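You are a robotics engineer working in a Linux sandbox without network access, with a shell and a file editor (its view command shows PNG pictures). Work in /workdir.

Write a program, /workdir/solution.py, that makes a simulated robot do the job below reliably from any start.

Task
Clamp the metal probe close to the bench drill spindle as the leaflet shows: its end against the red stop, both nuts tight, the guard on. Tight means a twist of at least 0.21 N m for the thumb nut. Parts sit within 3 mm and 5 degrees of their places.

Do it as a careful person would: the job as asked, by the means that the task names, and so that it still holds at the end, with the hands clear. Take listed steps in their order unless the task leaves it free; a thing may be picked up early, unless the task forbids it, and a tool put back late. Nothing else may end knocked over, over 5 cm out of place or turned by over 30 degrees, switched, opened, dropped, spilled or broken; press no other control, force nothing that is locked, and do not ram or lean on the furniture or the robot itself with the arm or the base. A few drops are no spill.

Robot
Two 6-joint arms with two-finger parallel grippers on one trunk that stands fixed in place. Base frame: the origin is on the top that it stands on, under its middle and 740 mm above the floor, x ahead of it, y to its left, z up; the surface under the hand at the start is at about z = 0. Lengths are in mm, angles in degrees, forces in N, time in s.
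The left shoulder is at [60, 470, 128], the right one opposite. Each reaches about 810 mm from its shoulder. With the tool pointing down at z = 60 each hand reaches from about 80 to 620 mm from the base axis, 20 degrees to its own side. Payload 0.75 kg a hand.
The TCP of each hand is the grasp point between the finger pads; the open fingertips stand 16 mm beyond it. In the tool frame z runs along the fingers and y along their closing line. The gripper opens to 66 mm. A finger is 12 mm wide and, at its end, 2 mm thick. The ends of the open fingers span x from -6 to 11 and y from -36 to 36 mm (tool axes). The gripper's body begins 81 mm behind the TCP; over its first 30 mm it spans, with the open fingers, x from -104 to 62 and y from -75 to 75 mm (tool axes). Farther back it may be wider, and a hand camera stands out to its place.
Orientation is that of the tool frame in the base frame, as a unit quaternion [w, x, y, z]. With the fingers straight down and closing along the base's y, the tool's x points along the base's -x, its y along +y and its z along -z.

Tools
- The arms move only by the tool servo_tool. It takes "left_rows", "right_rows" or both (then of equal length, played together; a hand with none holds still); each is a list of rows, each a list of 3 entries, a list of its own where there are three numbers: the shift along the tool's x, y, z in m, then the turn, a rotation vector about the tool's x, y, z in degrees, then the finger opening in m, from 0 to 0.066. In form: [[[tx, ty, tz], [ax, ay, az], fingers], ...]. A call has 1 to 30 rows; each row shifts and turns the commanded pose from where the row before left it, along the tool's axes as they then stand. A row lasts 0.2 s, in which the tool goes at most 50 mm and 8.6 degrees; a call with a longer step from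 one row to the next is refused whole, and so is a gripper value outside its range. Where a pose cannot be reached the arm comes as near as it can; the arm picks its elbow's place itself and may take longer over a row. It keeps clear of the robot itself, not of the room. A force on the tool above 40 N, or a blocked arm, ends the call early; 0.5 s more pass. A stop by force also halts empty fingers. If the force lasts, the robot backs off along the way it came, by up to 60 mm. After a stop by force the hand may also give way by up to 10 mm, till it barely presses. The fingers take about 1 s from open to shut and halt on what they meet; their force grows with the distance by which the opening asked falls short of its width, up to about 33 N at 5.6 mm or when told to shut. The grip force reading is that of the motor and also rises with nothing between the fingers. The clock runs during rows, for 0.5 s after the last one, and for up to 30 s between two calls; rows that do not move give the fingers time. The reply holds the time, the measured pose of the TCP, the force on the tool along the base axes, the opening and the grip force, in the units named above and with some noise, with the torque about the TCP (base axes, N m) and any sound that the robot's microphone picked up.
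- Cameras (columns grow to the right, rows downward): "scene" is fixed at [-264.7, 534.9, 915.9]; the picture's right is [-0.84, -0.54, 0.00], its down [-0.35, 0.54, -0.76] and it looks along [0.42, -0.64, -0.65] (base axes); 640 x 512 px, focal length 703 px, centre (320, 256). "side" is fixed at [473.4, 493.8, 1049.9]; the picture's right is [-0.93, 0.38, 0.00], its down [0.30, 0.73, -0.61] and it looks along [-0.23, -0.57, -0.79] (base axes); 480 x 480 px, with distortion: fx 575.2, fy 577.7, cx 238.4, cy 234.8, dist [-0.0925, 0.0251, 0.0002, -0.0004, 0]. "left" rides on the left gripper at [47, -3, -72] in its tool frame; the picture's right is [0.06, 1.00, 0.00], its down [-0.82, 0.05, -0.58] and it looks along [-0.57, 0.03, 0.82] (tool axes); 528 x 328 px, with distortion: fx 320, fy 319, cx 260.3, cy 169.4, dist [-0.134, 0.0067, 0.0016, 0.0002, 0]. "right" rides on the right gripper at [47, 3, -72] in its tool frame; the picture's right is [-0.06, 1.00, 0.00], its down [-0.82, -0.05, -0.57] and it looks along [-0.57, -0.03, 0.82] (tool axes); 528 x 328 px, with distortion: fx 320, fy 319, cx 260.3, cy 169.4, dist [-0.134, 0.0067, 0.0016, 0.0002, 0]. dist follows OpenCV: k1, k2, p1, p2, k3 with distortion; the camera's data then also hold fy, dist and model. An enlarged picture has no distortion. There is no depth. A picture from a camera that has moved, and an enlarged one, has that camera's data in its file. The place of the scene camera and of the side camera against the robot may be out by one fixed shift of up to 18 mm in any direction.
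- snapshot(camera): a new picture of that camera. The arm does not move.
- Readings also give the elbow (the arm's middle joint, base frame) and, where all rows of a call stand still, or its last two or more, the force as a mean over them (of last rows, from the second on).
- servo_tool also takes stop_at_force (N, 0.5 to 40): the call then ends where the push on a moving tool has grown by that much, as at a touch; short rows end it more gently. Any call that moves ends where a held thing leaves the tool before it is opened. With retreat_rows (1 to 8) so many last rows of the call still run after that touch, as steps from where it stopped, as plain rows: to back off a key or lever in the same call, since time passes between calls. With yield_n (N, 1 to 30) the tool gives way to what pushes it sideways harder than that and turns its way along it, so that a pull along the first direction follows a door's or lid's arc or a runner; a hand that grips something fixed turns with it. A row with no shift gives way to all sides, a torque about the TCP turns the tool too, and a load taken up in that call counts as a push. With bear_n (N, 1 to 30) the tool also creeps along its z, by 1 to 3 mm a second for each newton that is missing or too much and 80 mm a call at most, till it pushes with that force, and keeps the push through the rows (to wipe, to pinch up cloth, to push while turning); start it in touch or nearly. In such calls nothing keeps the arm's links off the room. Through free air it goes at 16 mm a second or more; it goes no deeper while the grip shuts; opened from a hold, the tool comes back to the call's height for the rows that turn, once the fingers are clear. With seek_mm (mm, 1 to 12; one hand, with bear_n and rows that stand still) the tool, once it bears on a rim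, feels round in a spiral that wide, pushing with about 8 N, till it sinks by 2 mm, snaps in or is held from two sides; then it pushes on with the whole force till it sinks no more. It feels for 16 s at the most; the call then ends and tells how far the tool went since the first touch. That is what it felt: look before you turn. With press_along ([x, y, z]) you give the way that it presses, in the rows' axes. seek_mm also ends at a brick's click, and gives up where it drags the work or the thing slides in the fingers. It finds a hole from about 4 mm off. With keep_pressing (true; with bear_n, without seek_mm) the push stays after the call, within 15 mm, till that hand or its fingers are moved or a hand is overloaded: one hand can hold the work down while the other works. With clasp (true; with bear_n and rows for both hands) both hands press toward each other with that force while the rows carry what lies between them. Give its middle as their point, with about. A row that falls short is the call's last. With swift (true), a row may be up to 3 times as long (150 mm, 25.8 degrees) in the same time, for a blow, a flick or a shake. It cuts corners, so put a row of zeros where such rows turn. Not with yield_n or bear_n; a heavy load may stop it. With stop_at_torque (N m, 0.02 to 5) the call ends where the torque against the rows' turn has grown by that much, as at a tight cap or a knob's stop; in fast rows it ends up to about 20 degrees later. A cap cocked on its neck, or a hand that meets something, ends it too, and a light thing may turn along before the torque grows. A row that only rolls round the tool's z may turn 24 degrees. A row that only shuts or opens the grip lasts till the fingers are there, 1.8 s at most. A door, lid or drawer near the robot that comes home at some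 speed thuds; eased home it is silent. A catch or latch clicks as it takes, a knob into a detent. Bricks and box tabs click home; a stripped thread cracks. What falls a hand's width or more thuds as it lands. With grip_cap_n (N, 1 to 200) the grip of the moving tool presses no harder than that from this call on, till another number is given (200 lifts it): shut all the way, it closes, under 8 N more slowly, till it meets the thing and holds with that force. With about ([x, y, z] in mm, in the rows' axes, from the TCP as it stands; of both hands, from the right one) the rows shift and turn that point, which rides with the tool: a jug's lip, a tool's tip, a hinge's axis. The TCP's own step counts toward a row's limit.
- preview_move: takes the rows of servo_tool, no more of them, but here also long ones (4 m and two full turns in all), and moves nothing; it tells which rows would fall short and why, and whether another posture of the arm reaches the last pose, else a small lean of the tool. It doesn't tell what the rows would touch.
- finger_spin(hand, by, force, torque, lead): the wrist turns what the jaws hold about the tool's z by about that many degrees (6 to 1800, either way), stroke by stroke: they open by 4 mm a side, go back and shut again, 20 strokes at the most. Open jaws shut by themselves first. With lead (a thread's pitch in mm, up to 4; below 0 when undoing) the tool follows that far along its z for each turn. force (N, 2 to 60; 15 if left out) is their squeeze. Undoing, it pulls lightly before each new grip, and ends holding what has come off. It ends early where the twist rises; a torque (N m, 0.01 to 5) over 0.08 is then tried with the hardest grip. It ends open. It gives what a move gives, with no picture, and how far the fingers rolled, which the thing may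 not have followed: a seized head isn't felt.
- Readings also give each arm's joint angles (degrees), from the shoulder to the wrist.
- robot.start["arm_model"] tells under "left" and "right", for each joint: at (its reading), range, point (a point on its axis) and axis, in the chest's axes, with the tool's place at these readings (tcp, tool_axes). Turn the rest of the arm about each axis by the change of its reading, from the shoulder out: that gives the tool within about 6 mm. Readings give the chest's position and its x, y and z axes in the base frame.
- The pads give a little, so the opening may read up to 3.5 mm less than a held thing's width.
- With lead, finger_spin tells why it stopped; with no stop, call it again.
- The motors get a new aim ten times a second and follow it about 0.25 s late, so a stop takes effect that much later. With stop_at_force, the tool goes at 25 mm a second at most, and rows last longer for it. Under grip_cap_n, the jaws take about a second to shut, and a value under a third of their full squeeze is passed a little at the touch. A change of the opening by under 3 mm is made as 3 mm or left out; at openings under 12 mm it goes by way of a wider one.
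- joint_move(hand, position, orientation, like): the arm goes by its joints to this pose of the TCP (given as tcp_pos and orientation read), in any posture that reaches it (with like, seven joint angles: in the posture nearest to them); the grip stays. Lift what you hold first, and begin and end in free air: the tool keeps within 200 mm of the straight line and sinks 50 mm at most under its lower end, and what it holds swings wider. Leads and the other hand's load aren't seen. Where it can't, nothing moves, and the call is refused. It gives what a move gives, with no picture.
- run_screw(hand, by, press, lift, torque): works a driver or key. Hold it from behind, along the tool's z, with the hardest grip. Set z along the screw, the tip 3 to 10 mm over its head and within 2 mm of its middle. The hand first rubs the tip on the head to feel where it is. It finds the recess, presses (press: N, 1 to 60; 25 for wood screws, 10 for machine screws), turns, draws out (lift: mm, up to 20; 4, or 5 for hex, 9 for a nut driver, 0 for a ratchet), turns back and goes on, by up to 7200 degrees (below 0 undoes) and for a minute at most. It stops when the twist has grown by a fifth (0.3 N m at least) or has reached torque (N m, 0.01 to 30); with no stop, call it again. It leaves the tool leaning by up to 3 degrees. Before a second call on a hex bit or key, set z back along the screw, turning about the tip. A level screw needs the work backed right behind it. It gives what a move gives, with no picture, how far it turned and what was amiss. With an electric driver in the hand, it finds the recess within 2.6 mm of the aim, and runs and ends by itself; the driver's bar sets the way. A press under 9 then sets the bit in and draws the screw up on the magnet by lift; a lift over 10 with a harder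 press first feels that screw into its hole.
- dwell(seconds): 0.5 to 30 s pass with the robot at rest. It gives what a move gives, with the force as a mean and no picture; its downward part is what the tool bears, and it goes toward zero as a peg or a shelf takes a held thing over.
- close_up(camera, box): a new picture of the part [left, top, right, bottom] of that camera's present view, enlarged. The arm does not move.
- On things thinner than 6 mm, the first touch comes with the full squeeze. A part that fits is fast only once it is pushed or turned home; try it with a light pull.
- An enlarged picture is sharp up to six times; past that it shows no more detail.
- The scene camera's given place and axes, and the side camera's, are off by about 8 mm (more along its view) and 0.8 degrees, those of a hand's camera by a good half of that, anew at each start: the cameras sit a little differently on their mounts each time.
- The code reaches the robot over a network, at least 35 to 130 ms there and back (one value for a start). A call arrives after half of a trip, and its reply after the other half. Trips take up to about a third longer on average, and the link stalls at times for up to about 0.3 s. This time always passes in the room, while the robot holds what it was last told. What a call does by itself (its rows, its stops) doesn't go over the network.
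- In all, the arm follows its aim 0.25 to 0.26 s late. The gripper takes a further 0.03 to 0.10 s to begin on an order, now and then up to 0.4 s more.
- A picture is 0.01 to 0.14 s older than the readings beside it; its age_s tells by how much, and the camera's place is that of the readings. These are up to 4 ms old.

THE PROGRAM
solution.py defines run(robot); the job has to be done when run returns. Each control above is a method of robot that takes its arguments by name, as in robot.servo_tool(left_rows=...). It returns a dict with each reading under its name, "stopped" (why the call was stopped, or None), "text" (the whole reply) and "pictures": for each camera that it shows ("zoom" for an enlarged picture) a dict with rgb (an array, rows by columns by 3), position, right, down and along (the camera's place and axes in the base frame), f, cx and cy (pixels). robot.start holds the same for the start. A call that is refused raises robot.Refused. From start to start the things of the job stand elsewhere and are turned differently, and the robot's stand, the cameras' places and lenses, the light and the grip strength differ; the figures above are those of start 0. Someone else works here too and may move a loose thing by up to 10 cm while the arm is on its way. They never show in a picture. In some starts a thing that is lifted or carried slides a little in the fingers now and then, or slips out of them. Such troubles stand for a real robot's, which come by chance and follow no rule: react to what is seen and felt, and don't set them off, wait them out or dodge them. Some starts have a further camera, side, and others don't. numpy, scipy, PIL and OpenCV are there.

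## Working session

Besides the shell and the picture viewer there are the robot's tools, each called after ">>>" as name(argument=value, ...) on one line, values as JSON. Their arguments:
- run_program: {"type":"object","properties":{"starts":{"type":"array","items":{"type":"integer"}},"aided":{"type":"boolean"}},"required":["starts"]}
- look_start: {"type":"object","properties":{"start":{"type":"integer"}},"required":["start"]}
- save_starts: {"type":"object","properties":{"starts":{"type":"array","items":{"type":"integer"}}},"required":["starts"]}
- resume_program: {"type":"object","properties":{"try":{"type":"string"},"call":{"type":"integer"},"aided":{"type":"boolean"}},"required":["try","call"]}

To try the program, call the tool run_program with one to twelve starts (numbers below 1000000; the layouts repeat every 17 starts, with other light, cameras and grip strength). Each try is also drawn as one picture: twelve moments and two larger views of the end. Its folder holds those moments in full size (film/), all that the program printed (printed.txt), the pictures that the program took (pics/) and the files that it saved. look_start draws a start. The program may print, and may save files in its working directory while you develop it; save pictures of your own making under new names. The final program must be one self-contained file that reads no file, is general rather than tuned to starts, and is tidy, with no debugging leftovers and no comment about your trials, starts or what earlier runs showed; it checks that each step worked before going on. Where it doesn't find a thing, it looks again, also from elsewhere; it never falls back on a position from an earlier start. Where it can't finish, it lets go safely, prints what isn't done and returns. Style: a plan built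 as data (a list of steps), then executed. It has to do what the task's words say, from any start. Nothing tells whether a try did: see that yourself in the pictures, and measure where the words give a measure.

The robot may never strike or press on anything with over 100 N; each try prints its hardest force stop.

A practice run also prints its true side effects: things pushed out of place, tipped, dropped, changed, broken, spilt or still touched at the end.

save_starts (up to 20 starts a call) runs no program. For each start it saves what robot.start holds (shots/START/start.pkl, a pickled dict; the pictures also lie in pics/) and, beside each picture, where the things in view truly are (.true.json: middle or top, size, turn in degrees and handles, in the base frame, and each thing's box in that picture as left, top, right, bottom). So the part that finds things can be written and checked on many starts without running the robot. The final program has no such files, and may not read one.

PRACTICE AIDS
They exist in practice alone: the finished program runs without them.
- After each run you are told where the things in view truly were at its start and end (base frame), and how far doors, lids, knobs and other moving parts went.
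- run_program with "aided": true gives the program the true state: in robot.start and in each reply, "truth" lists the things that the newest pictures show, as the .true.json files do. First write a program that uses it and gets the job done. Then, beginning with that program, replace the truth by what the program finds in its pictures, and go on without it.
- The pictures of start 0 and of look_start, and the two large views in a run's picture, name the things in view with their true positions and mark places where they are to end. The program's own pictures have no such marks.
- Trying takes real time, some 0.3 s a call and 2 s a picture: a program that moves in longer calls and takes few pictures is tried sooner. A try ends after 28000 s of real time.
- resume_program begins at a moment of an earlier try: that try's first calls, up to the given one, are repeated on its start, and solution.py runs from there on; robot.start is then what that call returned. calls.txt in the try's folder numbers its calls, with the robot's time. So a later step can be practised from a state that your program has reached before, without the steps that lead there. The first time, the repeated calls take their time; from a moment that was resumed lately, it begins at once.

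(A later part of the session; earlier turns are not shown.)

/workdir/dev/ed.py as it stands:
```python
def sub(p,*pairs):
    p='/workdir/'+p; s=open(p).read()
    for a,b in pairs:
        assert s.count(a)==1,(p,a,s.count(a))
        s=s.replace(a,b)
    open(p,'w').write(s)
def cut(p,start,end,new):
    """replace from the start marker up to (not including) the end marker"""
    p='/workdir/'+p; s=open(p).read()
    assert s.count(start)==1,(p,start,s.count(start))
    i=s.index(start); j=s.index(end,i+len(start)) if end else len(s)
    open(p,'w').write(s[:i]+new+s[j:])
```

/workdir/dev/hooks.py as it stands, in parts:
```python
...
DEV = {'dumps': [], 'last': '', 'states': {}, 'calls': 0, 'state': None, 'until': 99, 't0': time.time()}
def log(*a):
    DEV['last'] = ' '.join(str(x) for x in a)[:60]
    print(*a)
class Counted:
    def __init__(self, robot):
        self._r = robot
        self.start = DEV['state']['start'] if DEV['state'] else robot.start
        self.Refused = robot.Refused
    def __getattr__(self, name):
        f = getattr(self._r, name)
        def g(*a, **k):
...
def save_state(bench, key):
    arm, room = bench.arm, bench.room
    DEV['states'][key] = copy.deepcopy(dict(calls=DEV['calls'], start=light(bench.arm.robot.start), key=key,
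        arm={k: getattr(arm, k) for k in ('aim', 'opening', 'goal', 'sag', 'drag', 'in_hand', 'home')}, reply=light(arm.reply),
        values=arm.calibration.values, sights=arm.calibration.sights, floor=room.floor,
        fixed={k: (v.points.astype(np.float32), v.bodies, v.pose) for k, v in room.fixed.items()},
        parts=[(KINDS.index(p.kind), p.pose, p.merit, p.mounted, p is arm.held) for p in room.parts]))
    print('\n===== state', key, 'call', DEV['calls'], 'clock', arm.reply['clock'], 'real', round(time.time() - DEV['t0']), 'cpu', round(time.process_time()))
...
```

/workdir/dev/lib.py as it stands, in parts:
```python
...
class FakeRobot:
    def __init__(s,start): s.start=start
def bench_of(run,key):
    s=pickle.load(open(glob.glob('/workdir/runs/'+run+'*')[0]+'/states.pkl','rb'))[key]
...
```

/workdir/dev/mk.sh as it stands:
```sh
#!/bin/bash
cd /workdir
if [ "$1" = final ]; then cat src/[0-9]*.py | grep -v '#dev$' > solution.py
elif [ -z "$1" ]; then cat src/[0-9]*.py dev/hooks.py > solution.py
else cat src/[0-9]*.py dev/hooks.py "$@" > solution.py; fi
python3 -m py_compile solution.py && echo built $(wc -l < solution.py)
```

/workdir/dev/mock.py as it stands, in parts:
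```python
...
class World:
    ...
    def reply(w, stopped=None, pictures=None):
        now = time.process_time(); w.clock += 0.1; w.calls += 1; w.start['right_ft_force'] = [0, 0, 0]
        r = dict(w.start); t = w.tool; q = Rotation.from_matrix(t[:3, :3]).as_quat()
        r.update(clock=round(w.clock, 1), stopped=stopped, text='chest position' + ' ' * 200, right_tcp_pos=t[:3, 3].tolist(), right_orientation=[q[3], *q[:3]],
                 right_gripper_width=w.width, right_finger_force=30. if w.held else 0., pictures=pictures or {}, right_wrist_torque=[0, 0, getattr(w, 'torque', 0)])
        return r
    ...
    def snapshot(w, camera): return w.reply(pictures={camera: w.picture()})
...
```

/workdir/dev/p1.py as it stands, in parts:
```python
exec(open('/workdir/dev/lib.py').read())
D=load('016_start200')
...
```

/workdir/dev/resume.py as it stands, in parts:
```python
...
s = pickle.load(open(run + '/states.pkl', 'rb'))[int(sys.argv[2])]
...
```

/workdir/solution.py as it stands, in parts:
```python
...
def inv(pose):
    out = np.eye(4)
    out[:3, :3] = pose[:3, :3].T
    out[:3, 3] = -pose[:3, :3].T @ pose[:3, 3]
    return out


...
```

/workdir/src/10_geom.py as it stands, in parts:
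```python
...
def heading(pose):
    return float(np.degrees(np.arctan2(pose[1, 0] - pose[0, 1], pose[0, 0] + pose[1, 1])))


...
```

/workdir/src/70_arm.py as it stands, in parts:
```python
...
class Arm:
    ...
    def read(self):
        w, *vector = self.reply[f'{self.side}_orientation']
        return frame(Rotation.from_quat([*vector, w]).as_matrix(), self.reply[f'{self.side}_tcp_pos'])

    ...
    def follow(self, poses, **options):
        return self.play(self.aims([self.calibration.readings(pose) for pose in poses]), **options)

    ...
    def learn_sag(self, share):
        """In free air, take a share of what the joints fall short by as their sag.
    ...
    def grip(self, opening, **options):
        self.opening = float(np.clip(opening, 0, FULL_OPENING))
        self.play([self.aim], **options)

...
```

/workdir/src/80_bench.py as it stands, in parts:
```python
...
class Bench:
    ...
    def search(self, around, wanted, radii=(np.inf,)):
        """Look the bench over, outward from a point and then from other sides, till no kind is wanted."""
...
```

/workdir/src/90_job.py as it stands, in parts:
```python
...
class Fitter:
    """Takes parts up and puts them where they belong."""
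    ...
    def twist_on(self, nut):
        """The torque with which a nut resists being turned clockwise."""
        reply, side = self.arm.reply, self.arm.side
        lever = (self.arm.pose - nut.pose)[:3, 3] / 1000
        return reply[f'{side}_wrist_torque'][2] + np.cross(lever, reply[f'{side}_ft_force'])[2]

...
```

```bash
cd /workdir; awk '/===== Tighten the thumb nut by the drill/{f=1} /===== Fit the guard/{f=0} f' runs/016_start202/printed.txt | sed 's/ *#[0-9]\+ *//g' | cut -c1-230 | head -70
```

```text
===== Tighten the thumb nut by the drill
  stroke 90 35 [ 29.13  17.89 101.91  31.85  78.88  52.97]
plate [ 0.02  0.14 -0.69 -0.06 -0.09 -0.04] 0.75 198
  settle 0 [0.67 0.3  1.65] 0.58 [ 0.3  -0.09  0.03  0.3  -0.19 -0.02]
  settle 1 [ 0.26 -0.4  -1.23] 0.33 [ 0.2  -0.11  0.39  0.52 -0.48  0.04]
  settle 2 [-0.11 -0.14 -0.24] 0.31 [ 0.27 -0.19  0.31  0.48 -0.37 -0.05]
nut [-0.24 -0.38  7.18 -0.18  0.4   0.01] 0.73 [{'centre': [311.0, -281.0, 78.0], 'yaw': -72.0, 'tilt': 0}, {'centre': [311.0, -195.0, 78.0], 'yaw': 91.0, 'tilt': 0}]
  turned 0 587.0 7.2 28.8 0.07 [0.02, 0.29, 0.06] [7.6, 7.8, 0.3]
  turned 1 595.3 6.9 28.8 0.1 [-0.04, 0.24, 0.08] [5.9, 5.4, 1.2]
  turned 2 601.3 6.6 28.6 0.05 [0.01, 0.31, 0.03] [7.1, 7.0, 0.7]
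  turned 3 607.7 6.2 28.6 0.12 [0.05, 0.38, 0.1] [6.5, 6.4, 2.1]
nut [-0.29 -0.2   5.95 -0.34  0.59  0.  ] 0.73 [{'centre': [311.0, -281.0, 78.0], 'yaw': -72.0, 'tilt': 0}, {'centre': [311.0, -195.0, 77.0], 'yaw': 95.0, 'tilt': 0}]
  turned 4 616.6 5.9 28.6 0.1 [-0.02, 0.25, 0.07] [7.7, 5.1, -0.3]
  turned 5 623.0 5.6 28.6 0.06 [-0.07, 0.33, 0.04] [6.3, 4.8, 0.8]
  turned 6 630.0 5.3 28.6 0.05 [-0.07, 0.31, 0.03] [6.5, 5.5, 0.4]
  turned 7 636.4 5.0 28.3 0.09 [0.0, 0.24, 0.07] [7.4, 7.0, 0.3]
nut [-0.02 -0.31  4.42 -0.19  0.09  0.  ] 0.73 [{'centre': [311.0, -281.0, 78.0], 'yaw': -72.0, 'tilt': 0}, {'centre': [311.0, -195.0, 75.0], 'yaw': 97.0, 'tilt': 0}]
  turned 8 644.2 4.4 28.3 0.09 [-0.04, 0.3, 0.08] [7.4, 7.6, -0.6]
  turned 9 650.6 4.1 28.3 0.06 [-0.12, 0.33, 0.04] [5.4, 4.4, 1.6]
  turned 10 658.8 3.8 28.3 0.07 [0.06, 0.27, 0.04] [9.2, 8.0, -0.5]
  turned 11 665.3 3.5 28.3 0.07 [0.01, 0.34, 0.05] [7.1, 6.1, -0.7]
nut [-0.25 -0.01  3.66 -0.36  0.06 -0.  ] 0.72 [{'centre': [311.0, -281.0, 78.0], 'yaw': -72.0, 'tilt': 0}, {'centre': [311.0, -195.0, 74.0], 'yaw': 98.0, 'tilt': 0}]
  turned 12 673.2 3.7 28.3 0.09 [-0.12, 0.38, 0.07] [6.4, 4.6, -0.1]
  turned 13 681.2 3.3 28.3 0.08 [-0.08, 0.39, 0.06] [10.0, 9.5, -0.1]
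  turned 14 689.2 3.0 28.3 0.09 [-0.12, 0.38, 0.06] [6.6, 4.2, -0.1]
  turned 15 695.6 2.7 28.3 0.06 [-0.18, 0.31, 0.05] [3.8, 3.0, 2.9]
nut [ 0.05 -0.27  2.24 -0.01  0.16  0.  ] 0.73 [{'centre': [311.0, -281.0, 78.0], 'yaw': -72.0, 'tilt': 0}, {'centre': [311.0, -195.0, 73.0], 'yaw': 97.0, 'tilt': 0}]
  turned 16 701.8 2.2 28.3 0.09 [-0.05, 0.45, 0.08] [5.8, 5.7, 0.8]
  turned 17 708.2 1.9 28.3 0.06 [0.06, 0.36, 0.05] [3.0, 2.1, 2.6]
  turned 18 716.6 1.6 28.3 0.1 [0.1, 0.2, 0.07] [4.5, 1.8, 0.2]
  turned 19 723.5 1.3 28.3 0.07 [0.11, 0.21, 0.04] [6.0, 3.1, 0.8]
nut [-0.23 -0.16  0.92 -0.23  0.   -0.  ] 0.73 [{'centre': [311.0, -281.0, 78.0], 'yaw': -72.0, 'tilt': 0}, {'centre': [311.0, -195.0, 72.0], 'yaw': 97.0, 'tilt': 0}]
  turned 20 730.1 0.9 28.3 0.1 [0.08, 0.15, 0.07] [6.1, 3.3, 0.4]
  turned 21 738.1 0.6 28.3 0.08 [-0.09, 0.38, 0.05] [5.7, 2.9, 1.0]
  turned 22 747.8 0.3 28.3 0.06 [-0.04, 0.47, 0.04] [3.8, 1.2, 2.9]
  turned 23 756.0 -0.0 28.3 0.13 [-0.05, 0.44, 0.12] [2.9, 1.8, 2.6]
nut [-0.14 -0.08 -0.26 -0.24  0.02 -0.  ] 0.73 [{'centre': [311.0, -281.0, 78.0], 'yaw': -72.0, 'tilt': 0}, {'centre': [311.0, -195.0, 70.0], 'yaw': 98.0, 'tilt': 0}]
  tighter 0 -0.2 -0.32 0.08 [0.01, -0.26, -0.23] [-8.0, -4.2, 0.0] 28.3
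  tighter 2 1.6 0.36 0.08 [-0.16, 0.09, 0.27] [7.5, 3.7, 1.8] 28.3
  tighter 4 3.3 0.35 0.08 [-0.13, 0.08, 0.25] [9.5, 3.8, 0.5] 28.3
  tighter 6 5.6 0.38 0.08 [-0.07, 0.35, 0.3] [7.2, 2.5, 3.4] 28.3
  tighter 8 7.5 0.36 0.08 [-0.13, 0.08, 0.25] [9.9, 3.8, 0.9] 28.3
  tighter 10 9.2 0.35 0.08 [-0.19, 0.07, 0.26] [8.6, 3.0, 1.1] 28.3
  tighter 12 11.6 0.35 0.08 [-0.23, 0.24, 0.27] [7.0, 2.7, 0.6] 28.3
  tighter 14 13.9 0.37 0.08 [-0.32, 0.22, 0.27] [8.9, 3.6, 0.0] 28.3
  tighter 16 16.1 0.34 0.08 [-0.29, 0.22, 0.24] [8.2, 3.9, 2.9] 28.3
  tighter 18 17.5 0.38 0.08 [-0.22, 0.19, 0.29] [7.8, 2.7, 1.0] 28.3
  tighter 20 19.2 0.42 0.08 [-0.18, 0.1, 0.33] [8.1, 2.6, 1.4] 28.3
  tighter 22 21.8 0.38 0.08 [-0.21, 0.18, 0.28] [8.3, 3.1, 1.2] 28.3
  tighter 24 23.7 0.34 0.08 [-0.1, 0.38, 0.26] [6.6, 1.9, 1.3] 28.3
  tighter 26 25.4 0.43 0.08 [-0.13, 0.17, 0.35] [6.5, 2.0, 2.5] 28.3
  tighter 28 27.4 0.38 0.08 [-0.03, 0.12, 0.3] [7.4, 1.4, -0.4] 28.3
  tighter 30 29.4 0.37 0.08 [-0.07, 0.23, 0.3] [5.9, 1.3, 1.8] 28.3
  tighter 32 31.1 0.41 0.08 [-0.17, 0.17, 0.33] [7.2, 1.7, 1.7] 28.3
  tighter 34 33.1 0.41 0.08 [-0.16, 0.21, 0.34] [7.3, -0.8, 2.1] 28.3
  tighter 36 35.3 0.5 0.08 [-0.01, 0.28, 0.42] [7.8, 0.0, 1.5] 28.3
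nut [-0.31 -0.12 -0.33 -0.29  0.38  0.  ] 0.72 [{'centre': [311.0, -281.0, 78.0], 'yaw': -72.0, 'tilt': 0}, {'centre': [311.0, -195.0, 70.0], 'yaw': 64.0, 'tilt': 0}]

===== state 12 call 509 clock 787.0 real 1205 cpu 125
===== Tighten the thumb nut by the end stop
  stroke 165 35 [38.46 22.86 93.93 -3.56 98.05 -5.54]
plate [-0.18 -0.07 -0.34  0.28  0.   -0.03] 0.83 197
  settle 0 [ 1.19 -0.55 -3.29] 0.59 [ 0.11 -0.08 -0.09  0.3   0.04  0.01]
  settle 1 [-0.28  0.58 -0.58] 0.49 [ 0.15 -0.57  0.07  0.45  0.03 -0.15]
nut [-0.1   0.1   7.23  0.57  0.05  0.01] 0.7 [{'centre': [311.0, -281.0, 78.0], 'yaw': -72.0, 'tilt': 0}, {'centre': [311.0, -195.0, 70.0], 'yaw': 64.0, 'tilt': 0}]
  turned 0 807.9 7.2 29.0 0.13 [0.06, 0.32, 0.08] [4.6, -1.2, 1.4]
  turned 1 816.6 6.7 28.3 0.11 [0.04, 0.18, 0.1] [0.4, -2.0, 7.4]
  turned 2 825.4 6.1 29.0 0.15 [0.12, 0.35, 0.13] [-0.4, -3.9, 8.1]
  turned 3 834.2 5.5 28.3 0.13 [0.11, 0.26, 0.06] [11.1, 5.5, 0.7]
nut [-0.18  0.05  5.06  0.56 -0.28 -0.  ] 0.7 [{'centre': [311.0, -281.0, 75.0], 'yaw': -13.0, 'tilt': 0}, {'centre': [311.0, -195.0, 70.0], 'yaw': 64.0, 'tilt': 0}]
```

```bash
cd /workdir; cat > dev/n1.py <<'EOF'
import re,sys,glob,ast
import numpy as np
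for d in sorted(glob.glob('/workdir/runs/%s_start*'%sys.argv[1])):
    txt=open(d+'/printed.txt').read()
    for sec in txt.split('===== Tighten the thumb nut ')[1:]:
        sec=sec.split('===== state')[0]; y=-195 if sec.startswith('by the drill') else -281
        stroke=int(re.search(r'stroke (\d+)',sec).group(1)); out=[]; total=0; last=None; n=0; pend=0
        for line in sec.split('\n'):
            if ' turned ' in line:
                h=float(line.split(' turned ')[1].split()[2]); pend+= stroke if h>1.2 else min(stroke,90); out.append('.') if h<1 else None
            if 'STOP' in line: out.append('S')
            if 'tighter' in line: tq=float(line.split('tighter')[1].split()[2]); n+=1; pend+=2; mx=max(mx,tq) if n>1 else tq
            m=re.search(r"nut \[([^\]]*)\] ([\d.]+) (\[.*\])",line)
            if m:
                t=[x for x in ast.literal_eval(m.group(3)) if abs(x['centre'][1]-y)<5]
                if not t: continue
                yaw=t[0]['yaw']
                if last is not None:
                    dd=(last-yaw)%360; dd+=360*round((pend-20-dd)/360); total+=dd
                hh=float(m.group(1).split()[2])
                if hh<1.2: out.append('%s%d(h%.2f)'%('T%d:%.2f '%(n,mx) if n else '',total,hh))
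                last=yaw; pend=0; n=0
        print(d[-3:],y,stroke,' '.join(out))
EOF
python3 dev/n1.py 016; python3 dev/n1.py 014
```

```text
201 -195 90 . . 2157(h0.14) T12:0.49 2178(h0.19)
201 -281 165 1967(h0.90) . . S . 2180(h0.04) T22:0.42 2195(h0.12) T22:0.48 2198(h-0.05)
202 -195 90 1794(h0.92) . . . . 2153(h-0.26) T19:0.50 2187(h-0.33)
202 -281 165 . 1906(h0.77) . . S . 2177(h-0.39) T15:0.65 2201(h-0.44)
203 -195 90 . . 2150(h0.17) T22:0.46 2190(h-0.03)
203 -281 165 1976(h1.01) . S . 2180(h0.23) T22:0.45 2191(h0.19)
204 -195 90 1817(h1.13) . . . 2176(h-0.29) T5:0.49 2182(h-0.10)
204 -281 165 1911(h0.71) . . . . 2205(h-0.13) T8:0.61 2207(h0.05)
205 -195 90 . . 2170(h0.14) T7:0.47 2181(h0.01)
205 -281 165 1983(h0.87) . . S . 2186(h0.13) T22:0.48 2199(h-0.01)
206 -195 90 . . 2146(h0.12) T22:0.40 2188(h-0.02)
206 -281 165 1970(h0.75) . . . . 2213(h0.02) T22:0.54 2219(h-0.01)
207 -195 90 1812(h1.12) . . . 2171(h-0.16) T9:0.52 2185(h-0.21)
207 -281 165 1983(h0.38) . S . 2135(h-0.12) S . T22:0.27 2199(h-0.26) T15:0.58 2215(h-0.14)
208 -195 90 1791(h0.96) . . . 2151(h-0.13) T17:0.48 2182(h-0.27)
208 -281 165 . 1900(h0.63) . . . S . 2182(h-0.46) T22:0.47 2194(h-0.19)
209 -195 90 . . . 2169(h0.05) T7:0.52 2180(h0.17)
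209 -281 165 1978(h0.72) . . S . 2180(h0.20) T22:0.43 2197(h0.24) T22:0.55 2207(h0.08)
210 -195 90 . . 2167(h0.08) T8:0.50 2179(h0.24)
210 -281 165 1987(h0.98) . S . 2192(h0.21) T22:0.58 2217(h0.09)
t17 -195 90 . . 2171(h0.23) S . 2188(h-0.09) T10:0.49 2190(h0.26)
t17 -281 165 1973(h0.97) S . 2212(h0.24) T14:0.59 2216(h0.07)
t19 -195 90 2163(h0.61) . S . 2218(h0.46) T3:0.49 2219(h0.60)
t19 -281 165 S . 2199(h0.42) 2199(h0.43) S . 2202(h0.47) T5:0.52 2204(h0.57)
t21 -195 90 . . 2170(h0.45) . . . . 2554(h0.32) . . . . 2917(h0.45) . . . . 3280(h0.14) . . . . 3642(h0.32) . . . . 4004(h0.31) . . . . 4365(h0.39) 4365(h0.19) . . . . 4726(h0.38) . . . . 5087(h0.39) . . . . 5448(h0.21) . . . . 5809(h0.33) . . . . 6170(h0.40) . . . S . 6527(h0.17) 6527(h0.32) . . . . 6888(h0.62) . . . . 7249(h0.22) . . . . 7610(h0.52) S . 7610(h0.43) T7:0.59 7610(h0.28)
t21 -281 165 1983(h1.01) . . . 2173(h0.13) . . . . 2537(h0.32) S . 2537(h0.01) T42:0.50 2541(h0.19) T42:0.52 2544(h0.30) T38:0.59 2546(h0.30)
t22 -195 90 . 2164(h0.66) S . 2191(h0.77) T2:0.46 2192(h0.40)
t22 -281 165 . S . 2355(h0.14) T27:0.61 2363(h0.04)
t23 -195 90 . . 2160(h0.21) S . 2193(h-0.13) T2:0.50 2194(h0.34)
t23 -281 165 1986(h0.84) . S . 2184(h0.39) T19:0.61 2199(h0.21)
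t24 -195 90 . . 2148(h0.22) . . . . 2555(h0.00) . . S . 2918(h-0.07) T2:0.47 2918(h-0.10)
t24 -281 165 1974(h0.76) . S . 2212(h-0.03) 2212(h0.40) S . 2212(h0.12) T42:0.49 2217(h0.30) T42:0.49 2221(h0.14) T37:0.50 2224(h0.21)
t27 -195 90 2176(h0.91) . S . 2209(h0.66) T3:0.46 2209(h0.83)
t27 -281 165 S . 2188(h0.55) T10:0.51 2202(h0.54)
t29 -195 90 . . 2170(h0.31) S . 2205(h0.30) T3:0.50 2205(h0.03)
t29 -281 165 1986(h0.58) . S . 2190(h0.26) T42:0.50 2199(h-0.09) T42:0.50 2205(h-0.15) T42:0.51 2209(h-0.14) T42:0.48 2211(h-0.00) T28:0.54 2213(h-0.05)
t30 -195 90 . 2148(h0.82) . S . 2216(h0.36) T6:0.53 2216(h0.44)
t30 -281 165 S . 2195(h0.49) T29:0.65 2208(h0.55)
t32 -195 90 . . . 2154(h0.23) S . 2188(h0.02) T4:0.52 2189(h-0.10)
t32 -281 165 1979(h0.77) . . S . 2200(h-0.08) T42:0.54 2208(h-0.16) T42:0.51 2211(h-0.07) T42:0.50 2214(h-0.02) T30:0.65 2216(h-0.38)
```

```bash
cd /workdir; cat dev/resume.py; cat > dev/x16.py <<'EOF'
def yaw_of(self, nut):
    self.arm.robot.snapshot(camera='right')
    t = [x for x in DEV.get('truth') or [] if isinstance(x, dict) and x.get('name') == 'thumb nut' and abs(x['centre'][1] - nut.pose[1, 3]) < 9]
    return t[0]['yaw'] if t else None
def draw_tight(self, nut, poses, idle):
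    arm = self.arm
    def swing():
        arm.grip(43.6); arm.follow([*poses[::-10], poses[0]], swift=True); arm.learn_sag(0.3)
    arm.opening = 43.6
    for rep in range(2):
        out = []
        for pose in poses:
            arm.follow([pose] * 3); out.append(self.twist_on(nut))
        log('  BASE', np.array(out)); swing()
    for rep in range(4):
        arm.opening = 0.0; out = []; w = []; y = []; a = []
        for k, pose in enumerate(poses):
            arm.follow([pose] * 3); out.append(self.twist_on(nut)); w.append(arm.width); a.append(heading(poses[0] @ inv(arm.pose)))
            if k % 3 == 0: y.append(yaw_of(self, nut))
        log('  LOAD', np.array(out)); log('  WIDE', np.array(w)); log('  YAW', y, arm.reply['right_finger_force'])
        if rep < 3: swing()
    return True
Fitter.draw_tight = draw_tight
EOF
python3 dev/resume.py 016_start206 11 13 dev/x16.py
```

```text
"""usage: resume.py RUN KEY [UNTIL] [extra.py] -> builds solution.py that goes on from that state"""
import sys, pickle, base64, zlib, subprocess, glob
run = glob.glob('/workdir/runs/' + sys.argv[1] + '*')[0]
s = pickle.load(open(run + '/states.pkl', 'rb'))[int(sys.argv[2])]
open('/tmp/state.py', 'w').write("import base64, zlib\nDEV['state'] = pickle.loads(zlib.decompress(base64.b64decode(%r)))\nDEV['until'] = %s\n" % (base64.b64encode(zlib.compress(pickle.dumps(s))), sys.argv[3] if len(sys.argv) > 3 else 99))
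subprocess.run(['/workdir/dev/mk.sh', '/tmp/state.py', *sys.argv[4:]])
print('try', run.split('/')[-1], 'call', s['calls'])
built 2507
try 016_start206 call 669
```

>>> resume_program(try="016_start206", call=669, aided=true)

```text
start 206: the program ran to its end; ended at 893 s after 0 calls; force stops 0; side effects: none; picture: runs/021_start206/film.png
truly, at the start (base frame, mm): probe cradle middle [280.0, 83.0, 12.0], turned -122.0 degrees; strap clamp middle [128.0, -333.0, 5.0], turned -65.0 degrees; clamp collar middle [292.0, -389.0, 5.0], turned 78.0 degrees; probe cradle middle [112.0, -170.0, 12.0], turned -109.0 degrees; strap clamp middle [231.0, -380.0, 5.0], turned -113.0 degrees; clamp collar middle [205.0, -459.0, 5.0], turned 69.0 degrees; end stop middle [413.0, -29.0, 18.0], turned 73.0 degrees; spark guard middle [305.0, -7.0, 29.0], turned -125.0 degrees; short metal probe middle [206.0, -243.0, 26.0], turned -84.0 degrees; thumb nut middle [352.0, -404.0, 10.0], turned 100.0 degrees; thumb nut middle [352.0, -488.0, 10.0], turned 72.0 degrees; cylinder barrel middle [430.0, 485.0, 35.0], turned -90.0 degrees; rear head middle [237.0, 479.0, 12.0], turned -85.0 degrees; return spring middle [245.0, 560.0, 20.0], turned -90.0 degrees; knurled bolt middle [401.0, 257.0, 67.0], turned 90.0 degrees; piston middle [420.0, 565.0, 56.0], turned -90.0 degrees
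truly, at the end (base frame, mm): probe cradle middle [310.0, -281.0, 28.0], turned -90.0 degrees; strap clamp middle [309.0, -195.0, 46.0], turned -90.0 degrees; clamp collar middle [311.0, -195.0, 57.0], turned -85.0 degrees; probe cradle middle [310.0, -195.0, 28.0], turned -90.0 degrees; strap clamp middle [309.0, -280.0, 46.0], turned -89.0 degrees; clamp collar middle [311.0, -281.0, 57.0], turned 57.0 degrees; end stop middle [330.0, -323.0, 34.0], turned -120.0 degrees; spark guard middle [305.0, -7.0, 29.0], turned -125.0 degrees; short metal probe middle [330.0, -221.0, 40.0], turned 90.0 degrees; thumb nut middle [311.0, -281.0, 78.0], turned -63.0 degrees; thumb nut middle [311.0, -195.0, 78.0], turned -63.0 degrees; small probe rest middle [206.0, -243.0, 14.0], turned -84.0 degrees; leaflet middle [558.0, -296.0, 133.0], turned -90.0 degrees; cylinder barrel middle [430.0, 485.0, 35.0], turned -90.0 degrees; rear head middle [237.0, 479.0, 12.0], turned -85.0 degrees; return spring middle [245.0, 560.0, 20.0], turned -90.0 degrees
```

```bash
cd /workdir; head -30 runs/021_start206/printed.txt | cut -c1-200
```

```text
Traceback (most recent call last):
  File "solution.py", line 2477, in run
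    _run(Counted(robot))
    ~~~~^^^^^^^^^^^^^^^^
  File "solution.py", line 2384, in run
    bench = Bench(robot)
  File "solution.py", line 1397, in __init__
    self.arm = Arm(robot, 'right', self.room)
               ~~~^^^^^^^^^^^^^^^^^^^^^^^^^^^
  File "solution.py", line 1181, in __init__
    self.gains = white_balance(robot.start['pictures'][side]['rgb'])
                               ~~~~~~~~~~~~~~~~~~~~~~~~~~~~~^^^^^^^
KeyError: 'rgb'


                                                                                                                                                                                                        
```

```bash
cd /workdir; cat > /tmp/e4.py <<'EOF'
exec(open('/workdir/dev/ed.py').read())
sub('dev/hooks.py',
("        self.Refused = robot.Refused\n", "        self.Refused = robot.Refused\n        self.start['pictures']['right'].setdefault('rgb', np.full((8, 8, 3), 150 * np.exp([0.05, 0.01, -0.06])))\n"),
("'drag', 'in_hand', 'home')", "'drag', 'in_hand', 'home', 'gains')"))
sub('dev/lib.py',
("    def __init__(s,start): s.start=start\n", "    def __init__(s,start): s.start=start; start['pictures']['right'].setdefault('rgb', np.full((8, 8, 3), 150 * np.exp([0.05, 0.01, -0.06])))\n"))
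EOF
python3 /tmp/e4.py; python3 dev/resume.py 016_start206 11 13 dev/x16.py
```

```text
built 2508
try 016_start206 call 669
```

>>> resume_program(try="016_start206", call=669, aided=true)

```text
start 206: the program ran to its end; ended at 1611 s after 513 calls; force stops 0; side effects: none; picture: runs/022_start206/film.png
truly, at the start (base frame, mm): probe cradle middle [280.0, 83.0, 12.0], turned -122.0 degrees; strap clamp middle [128.0, -333.0, 5.0], turned -65.0 degrees; clamp collar middle [292.0, -389.0, 5.0], turned 78.0 degrees; probe cradle middle [112.0, -170.0, 12.0], turned -109.0 degrees; strap clamp middle [231.0, -380.0, 5.0], turned -113.0 degrees; clamp collar middle [205.0, -459.0, 5.0], turned 69.0 degrees; end stop middle [413.0, -29.0, 18.0], turned 73.0 degrees; spark guard middle [305.0, -7.0, 29.0], turned -125.0 degrees; short metal probe middle [206.0, -243.0, 26.0], turned -84.0 degrees; thumb nut middle [352.0, -404.0, 10.0], turned 100.0 degrees; thumb nut middle [352.0, -488.0, 10.0], turned 72.0 degrees; cylinder barrel middle [430.0, 485.0, 35.0], turned -90.0 degrees; rear head middle [237.0, 479.0, 12.0], turned -85.0 degrees; return spring middle [245.0, 560.0, 20.0], turned -90.0 degrees; knurled bolt middle [401.0, 257.0, 67.0], turned 90.0 degrees; piston middle [420.0, 565.0, 56.0], turned -90.0 degrees
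truly, at the end (base frame, mm): probe cradle middle [310.0, -281.0, 28.0], turned -90.0 degrees; strap clamp middle [309.0, -194.0, 46.0], turned -90.0 degrees; probe cradle middle [310.0, -195.0, 28.0], turned -90.0 degrees; strap clamp middle [309.0, -280.0, 46.0], turned -89.0 degrees; clamp collar middle [311.0, -281.0, 56.0], turned 57.0 degrees; end stop middle [330.0, -323.0, 34.0], turned -120.0 degrees; spark guard middle [305.0, -7.0, 29.0], turned -125.0 degrees; short metal probe middle [330.0, -221.0, 39.0], turned 90.0 degrees; thumb nut middle [311.0, -281.0, 70.0], turned -129.0 degrees; thumb nut middle [311.0, -195.0, 70.0], turned -120.0 degrees; small probe rest middle [206.0, -243.0, 14.0], turned -84.0 degrees; leaflet middle [558.0, -296.0, 133.0], turned -90.0 degrees; cylinder barrel middle [430.0, 485.0, 35.0], turned -90.0 degrees; rear head middle [237.0, 479.0, 12.0], turned -85.0 degrees; return spring middle [245.0, 560.0, 20.0], turned -90.0 degrees; knurled bolt middle [401.0, 257.0, 67.0], turned 90.0 degrees
```

```bash
cd /workdir; grep -E "BASE|LOAD|WIDE|YAW|=====|STOP" runs/022_start206/printed.txt | sed 's/ *#[0-9]\+ *//g; s/  */ /g' | cut -c1-200; grep -E " nut \[" runs/022_start206/printed.txt | sed 's/ *#[0-9]\+ *//g' | cut -c1-190 | awk 'NR==1||NR>5'
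```

```text
===== state 11 call 669 clock 892.7 real 0 cpu 1
===== Tighten the thumb nut by the drill
 BASE [-0.22 0.3 0.26 0.34 0.18 0.29 0.28 0.23 0.31 0.24 0.31 0.31 0.34 0.35 0.29 0.19 0.35 0.31 0.29 0.3 0.22 0.32]
 BASE [-0.24 0.32 0.22 0.29 0.26 0.23 0.31 0.29 0.31 0.25 0.28 0.22 0.25 0.32 0.34 0.3 0.29 0.34 0.2 0.32 0.2 0.27]
 LOAD [-0.25 0.3 0.27 0.32 0.3 0.28 0.31 0.24 0.35 0.3 0.35 0.33 0.35 0.31 0.33 0.37 0.36 0.37 0.39 0.41 0.42 0.38]
 WIDE [28.5 28.5 28.5 28.5 28.5 28.5 28.5 28.5 28.5 28.5 28.5 28.5 28.5 28.5 28.5 28.5 28.5 28.5 28.5 28.5 28.5 28.5]
 YAW [-49.0, -56.0, -62.0, -67.0, -73.0, -79.0, -84.0, -91.0] 25.7
 LOAD [-0.1 0.38 0.35 0.25 0.38 0.4 0.34 0.48 0.43 0.47 0.43 0.48 0.5 0.5 0.46 0.53 0.59 0.59 0.57 0.56 0.62 0.53]
 WIDE [29.3 28.9 28.9 28.9 28.5 28.5 28.5 28.5 28.5 28.5 28.5 28.5 28.5 28.5 28.5 28.5 28.5 28.5 28.5 28.9 28.9 28.9]
 YAW [-90.0, -91.0, -93.0, -98.0, -103.0, -108.0, -112.0, -113.0] 25.9
 LOAD [-0.3 0.43 0.53 0.53 0.53 0.55 0.52 0.59 0.51 0.49 0.47 0.47 0.51 0.47 0.41 0.45 0.33 0.36 0.56 0.44 0.62 0.61]
 WIDE [28.5 28.5 28.5 28.5 28.5 28.5 28.9 28.9 28.9 29.3 29.3 29.3 29.3 29.3 28.9 28.9 28.9 28.5 28.5 28.5 28.5 28.5]
 YAW [-113.0, -114.0, -115.0, -116.0, -117.0, -117.0, -117.0, -118.0] 26.0
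 LOAD [-0.29 0.36 0.32 0.38 0.48 0.63 0.47 0.57 0.57 0.54 0.53 0.52 0.53 0.52 0.47 0.45 0.44 0.41 0.36 0.45 0.55 0.6 ]
 WIDE [28.9 28.9 28.5 28.5 28.5 28.5 28.5 28.5 28.9 28.9 28.9 29.3 29.3 29.3 29.3 29.3 28.9 28.9 28.9 28.5 28.5 28.5]
 YAW [-118.0, -118.0, -119.0, -120.0, -120.0, -120.0, -120.0, -121.0] 26.0
===== state 12 call 939 clock 1266.2 real 1092 cpu 10
===== Tighten the thumb nut by the end stop
STOP stopped in row 4 (right hand): the torque grew by the amount asked; the commanded pose is now the measured one 29.3 [3.7, 2.8, 1.1]
 BASE [0.07 0.04 0.12 0.03 0.06 0.05 0.09 0.08 0.08 0.1 0.07 0.1 0.09 0.12 0.07 0.08 0.13 0.12 0.09 0.19 0.14 0.12]
 BASE [0.02 0.06 0.03 0.03 0.08 0.05 0.04 0.03 0.06 0.05 0.07 0.06 0.11 0.07 0.1 0.1 0.1 0.1 0.13 0.13 0.11 0.12]
 LOAD [0.02 0.32 0.32 0.3 0.26 0.19 0.22 0.18 0.09 0.07 0.24 0.36 0.34 0.47 0.42 0.47 0.46 0.36 0.39 0.31 0.33 0.29]
 WIDE [28.9 28.9 29.3 29.3 29.3 29.3 29.3 28.9 28.9 28.5 28.5 28.5 28.5 28.5 28.5 28.5 28.9 28.9 28.9 29.3 29.3 29.3]
 YAW [-111.0, -111.0, -112.0, -112.0, -113.0, -114.0, -115.0, -116.0] 25.4
 LOAD [0.05 0.41 0.43 0.4 0.31 0.29 0.26 0.25 0.2 0.2 0.17 0.18 0.1 0.24 0.34 0.49 0.47 0.44 0.43 0.4 0.42 0.42]
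 WIDE [28.5 28.9 28.9 28.9 28.9 29.3 29.3 29.3 29.3 29.3 28.9 28.9 28.5 28.5 28.5 28.5 28.5 28.5 28.9 28.9 28.9 28.9]
 YAW [-116.0, -117.0, -117.0, -118.0, -118.0, -118.0, -120.0, -121.0] 26.1
 LOAD [-0.06 0.39 0.46 0.44 0.4 0.43 0.43 0.34 0.32 0.27 0.26 0.25 0.18 0.17 0.12 0.19 0.15 0.32 0.42 0.48 0.4 0.48]
 WIDE [28.5 28.5 28.5 28.5 28.5 28.5 28.9 28.9 28.9 29.3 29.3 29.3 29.3 28.9 28.9 28.9 28.5 28.5 28.5 28.5 28.5 28.9]
 YAW [-121.0, -122.0, -124.0, -125.0, -125.0, -125.0, -125.0, -126.0] 25.8
 LOAD [-0.04 -0.02 0.11 0.14 0.3 0.3 0.32 0.42 0.39 0.42 0.24 0.34 0.29 0.25 0.25 0.22 0.19 0.18 0.17 0.32 0.44 0.38]
 WIDE [28.9 28.5 28.5 28.5 28.5 28.5 28.5 28.9 28.9 28.9 29.3 29.3 29.3 29.3 29.3 28.9 28.9 28.9 28.5 28.5 28.5 28.5]
 YAW [-126.0, -126.0, -127.0, -128.0, -128.0, -129.0, -129.0, -129.0] 26.4
===== state 13 call 1182 clock 1610.8 real 1940 cpu 19
nut [-0.73 -0.45  7.53 -0.14 -0.05 -0.01] 0.74 [{'centre': [311.0, -281.0, 78.0], 'yaw': -63.0, 'tilt': 0}, {'centre': [311.0, -195.0, 78.0], 'yaw': -63.0, 'tilt': 0}]
nut [-0.5  -0.16  1.4  -0.22  0.38  0.  ] 0.73 [{'centre': [311.0, -281.0, 78.0], 'yaw': -63.0, 'tilt': 0}, {'centre': [311.0, -195.0, 72.0], 'yaw': -50.0, 'tilt': 0}]
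nut [-0.47 -0.09  0.04 -0.34  0.23  0.  ] 0.74 [{'centre': [311.0, -281.0, 78.0], 'yaw': -63.0, 'tilt': 0}, {'centre': [311.0, -195.0, 70.0], 'yaw': -49.0, 'tilt': 0}]
nut [-0.17 -0.02 -0.09 -0.2   0.04 -0.  ] 0.73 [{'centre': [311.0, -281.0, 78.0], 'yaw': -63.0, 'tilt': 0}, {'centre': [311.0, -195.0, 70.0], 'yaw': -121.0, 'tilt': 0}]
nut [ 0.2  -0.23  7.36  0.29 -0.4  -0.  ] 0.69 [{'centre': [311.0, -281.0, 78.0], 'yaw': -63.0, 'tilt': 0}, {'centre': [311.0, -195.0, 70.0], 'yaw': -121.0, 'tilt': 0}]
nut [ 0.01  0.14  5.26  0.3  -0.14  0.  ] 0.69 [{'centre': [311.0, -281.0, 76.0], 'yaw': 0.0, 'tilt': 0}, {'centre': [311.0, -195.0, 70.0], 'yaw': -121.0, 'tilt': 0}]
nut [ 0.17  0.    3.03  0.24 -0.19  0.  ] 0.68 [{'centre': [311.0, -281.0, 73.0], 'yaw': 65.0, 'tilt': 0}, {'centre': [311.0, -195.0, 70.0], 'yaw': -121.0, 'tilt': 0}]
nut [ 0.09 -0.25  0.85  0.23 -0.46  0.  ] 0.69 [{'centre': [311.0, -281.0, 71.0], 'yaw': 127.0, 'tilt': 0}, {'centre': [311.0, -195.0, 70.0], 'yaw': -121.0, 'tilt': 0}]
nut [ 0.24 -0.34 -0.19 -0.25 -0.26 -0.  ] 0.68 [{'centre': [311.0, -281.0, 70.0], 'yaw': -111.0, 'tilt': 0}, {'centre': [311.0, -195.0, 70.0], 'yaw': -121.0, 'tilt': 0}]
nut [ 0.18  0.2  -0.21  0.28 -0.36  0.  ] 0.68 [{'centre': [311.0, -281.0, 70.0], 'yaw': -129.0, 'tilt': 0}, {'centre': [311.0, -195.0, 70.0], 'yaw': -120.0, 'tilt': 0}]
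```

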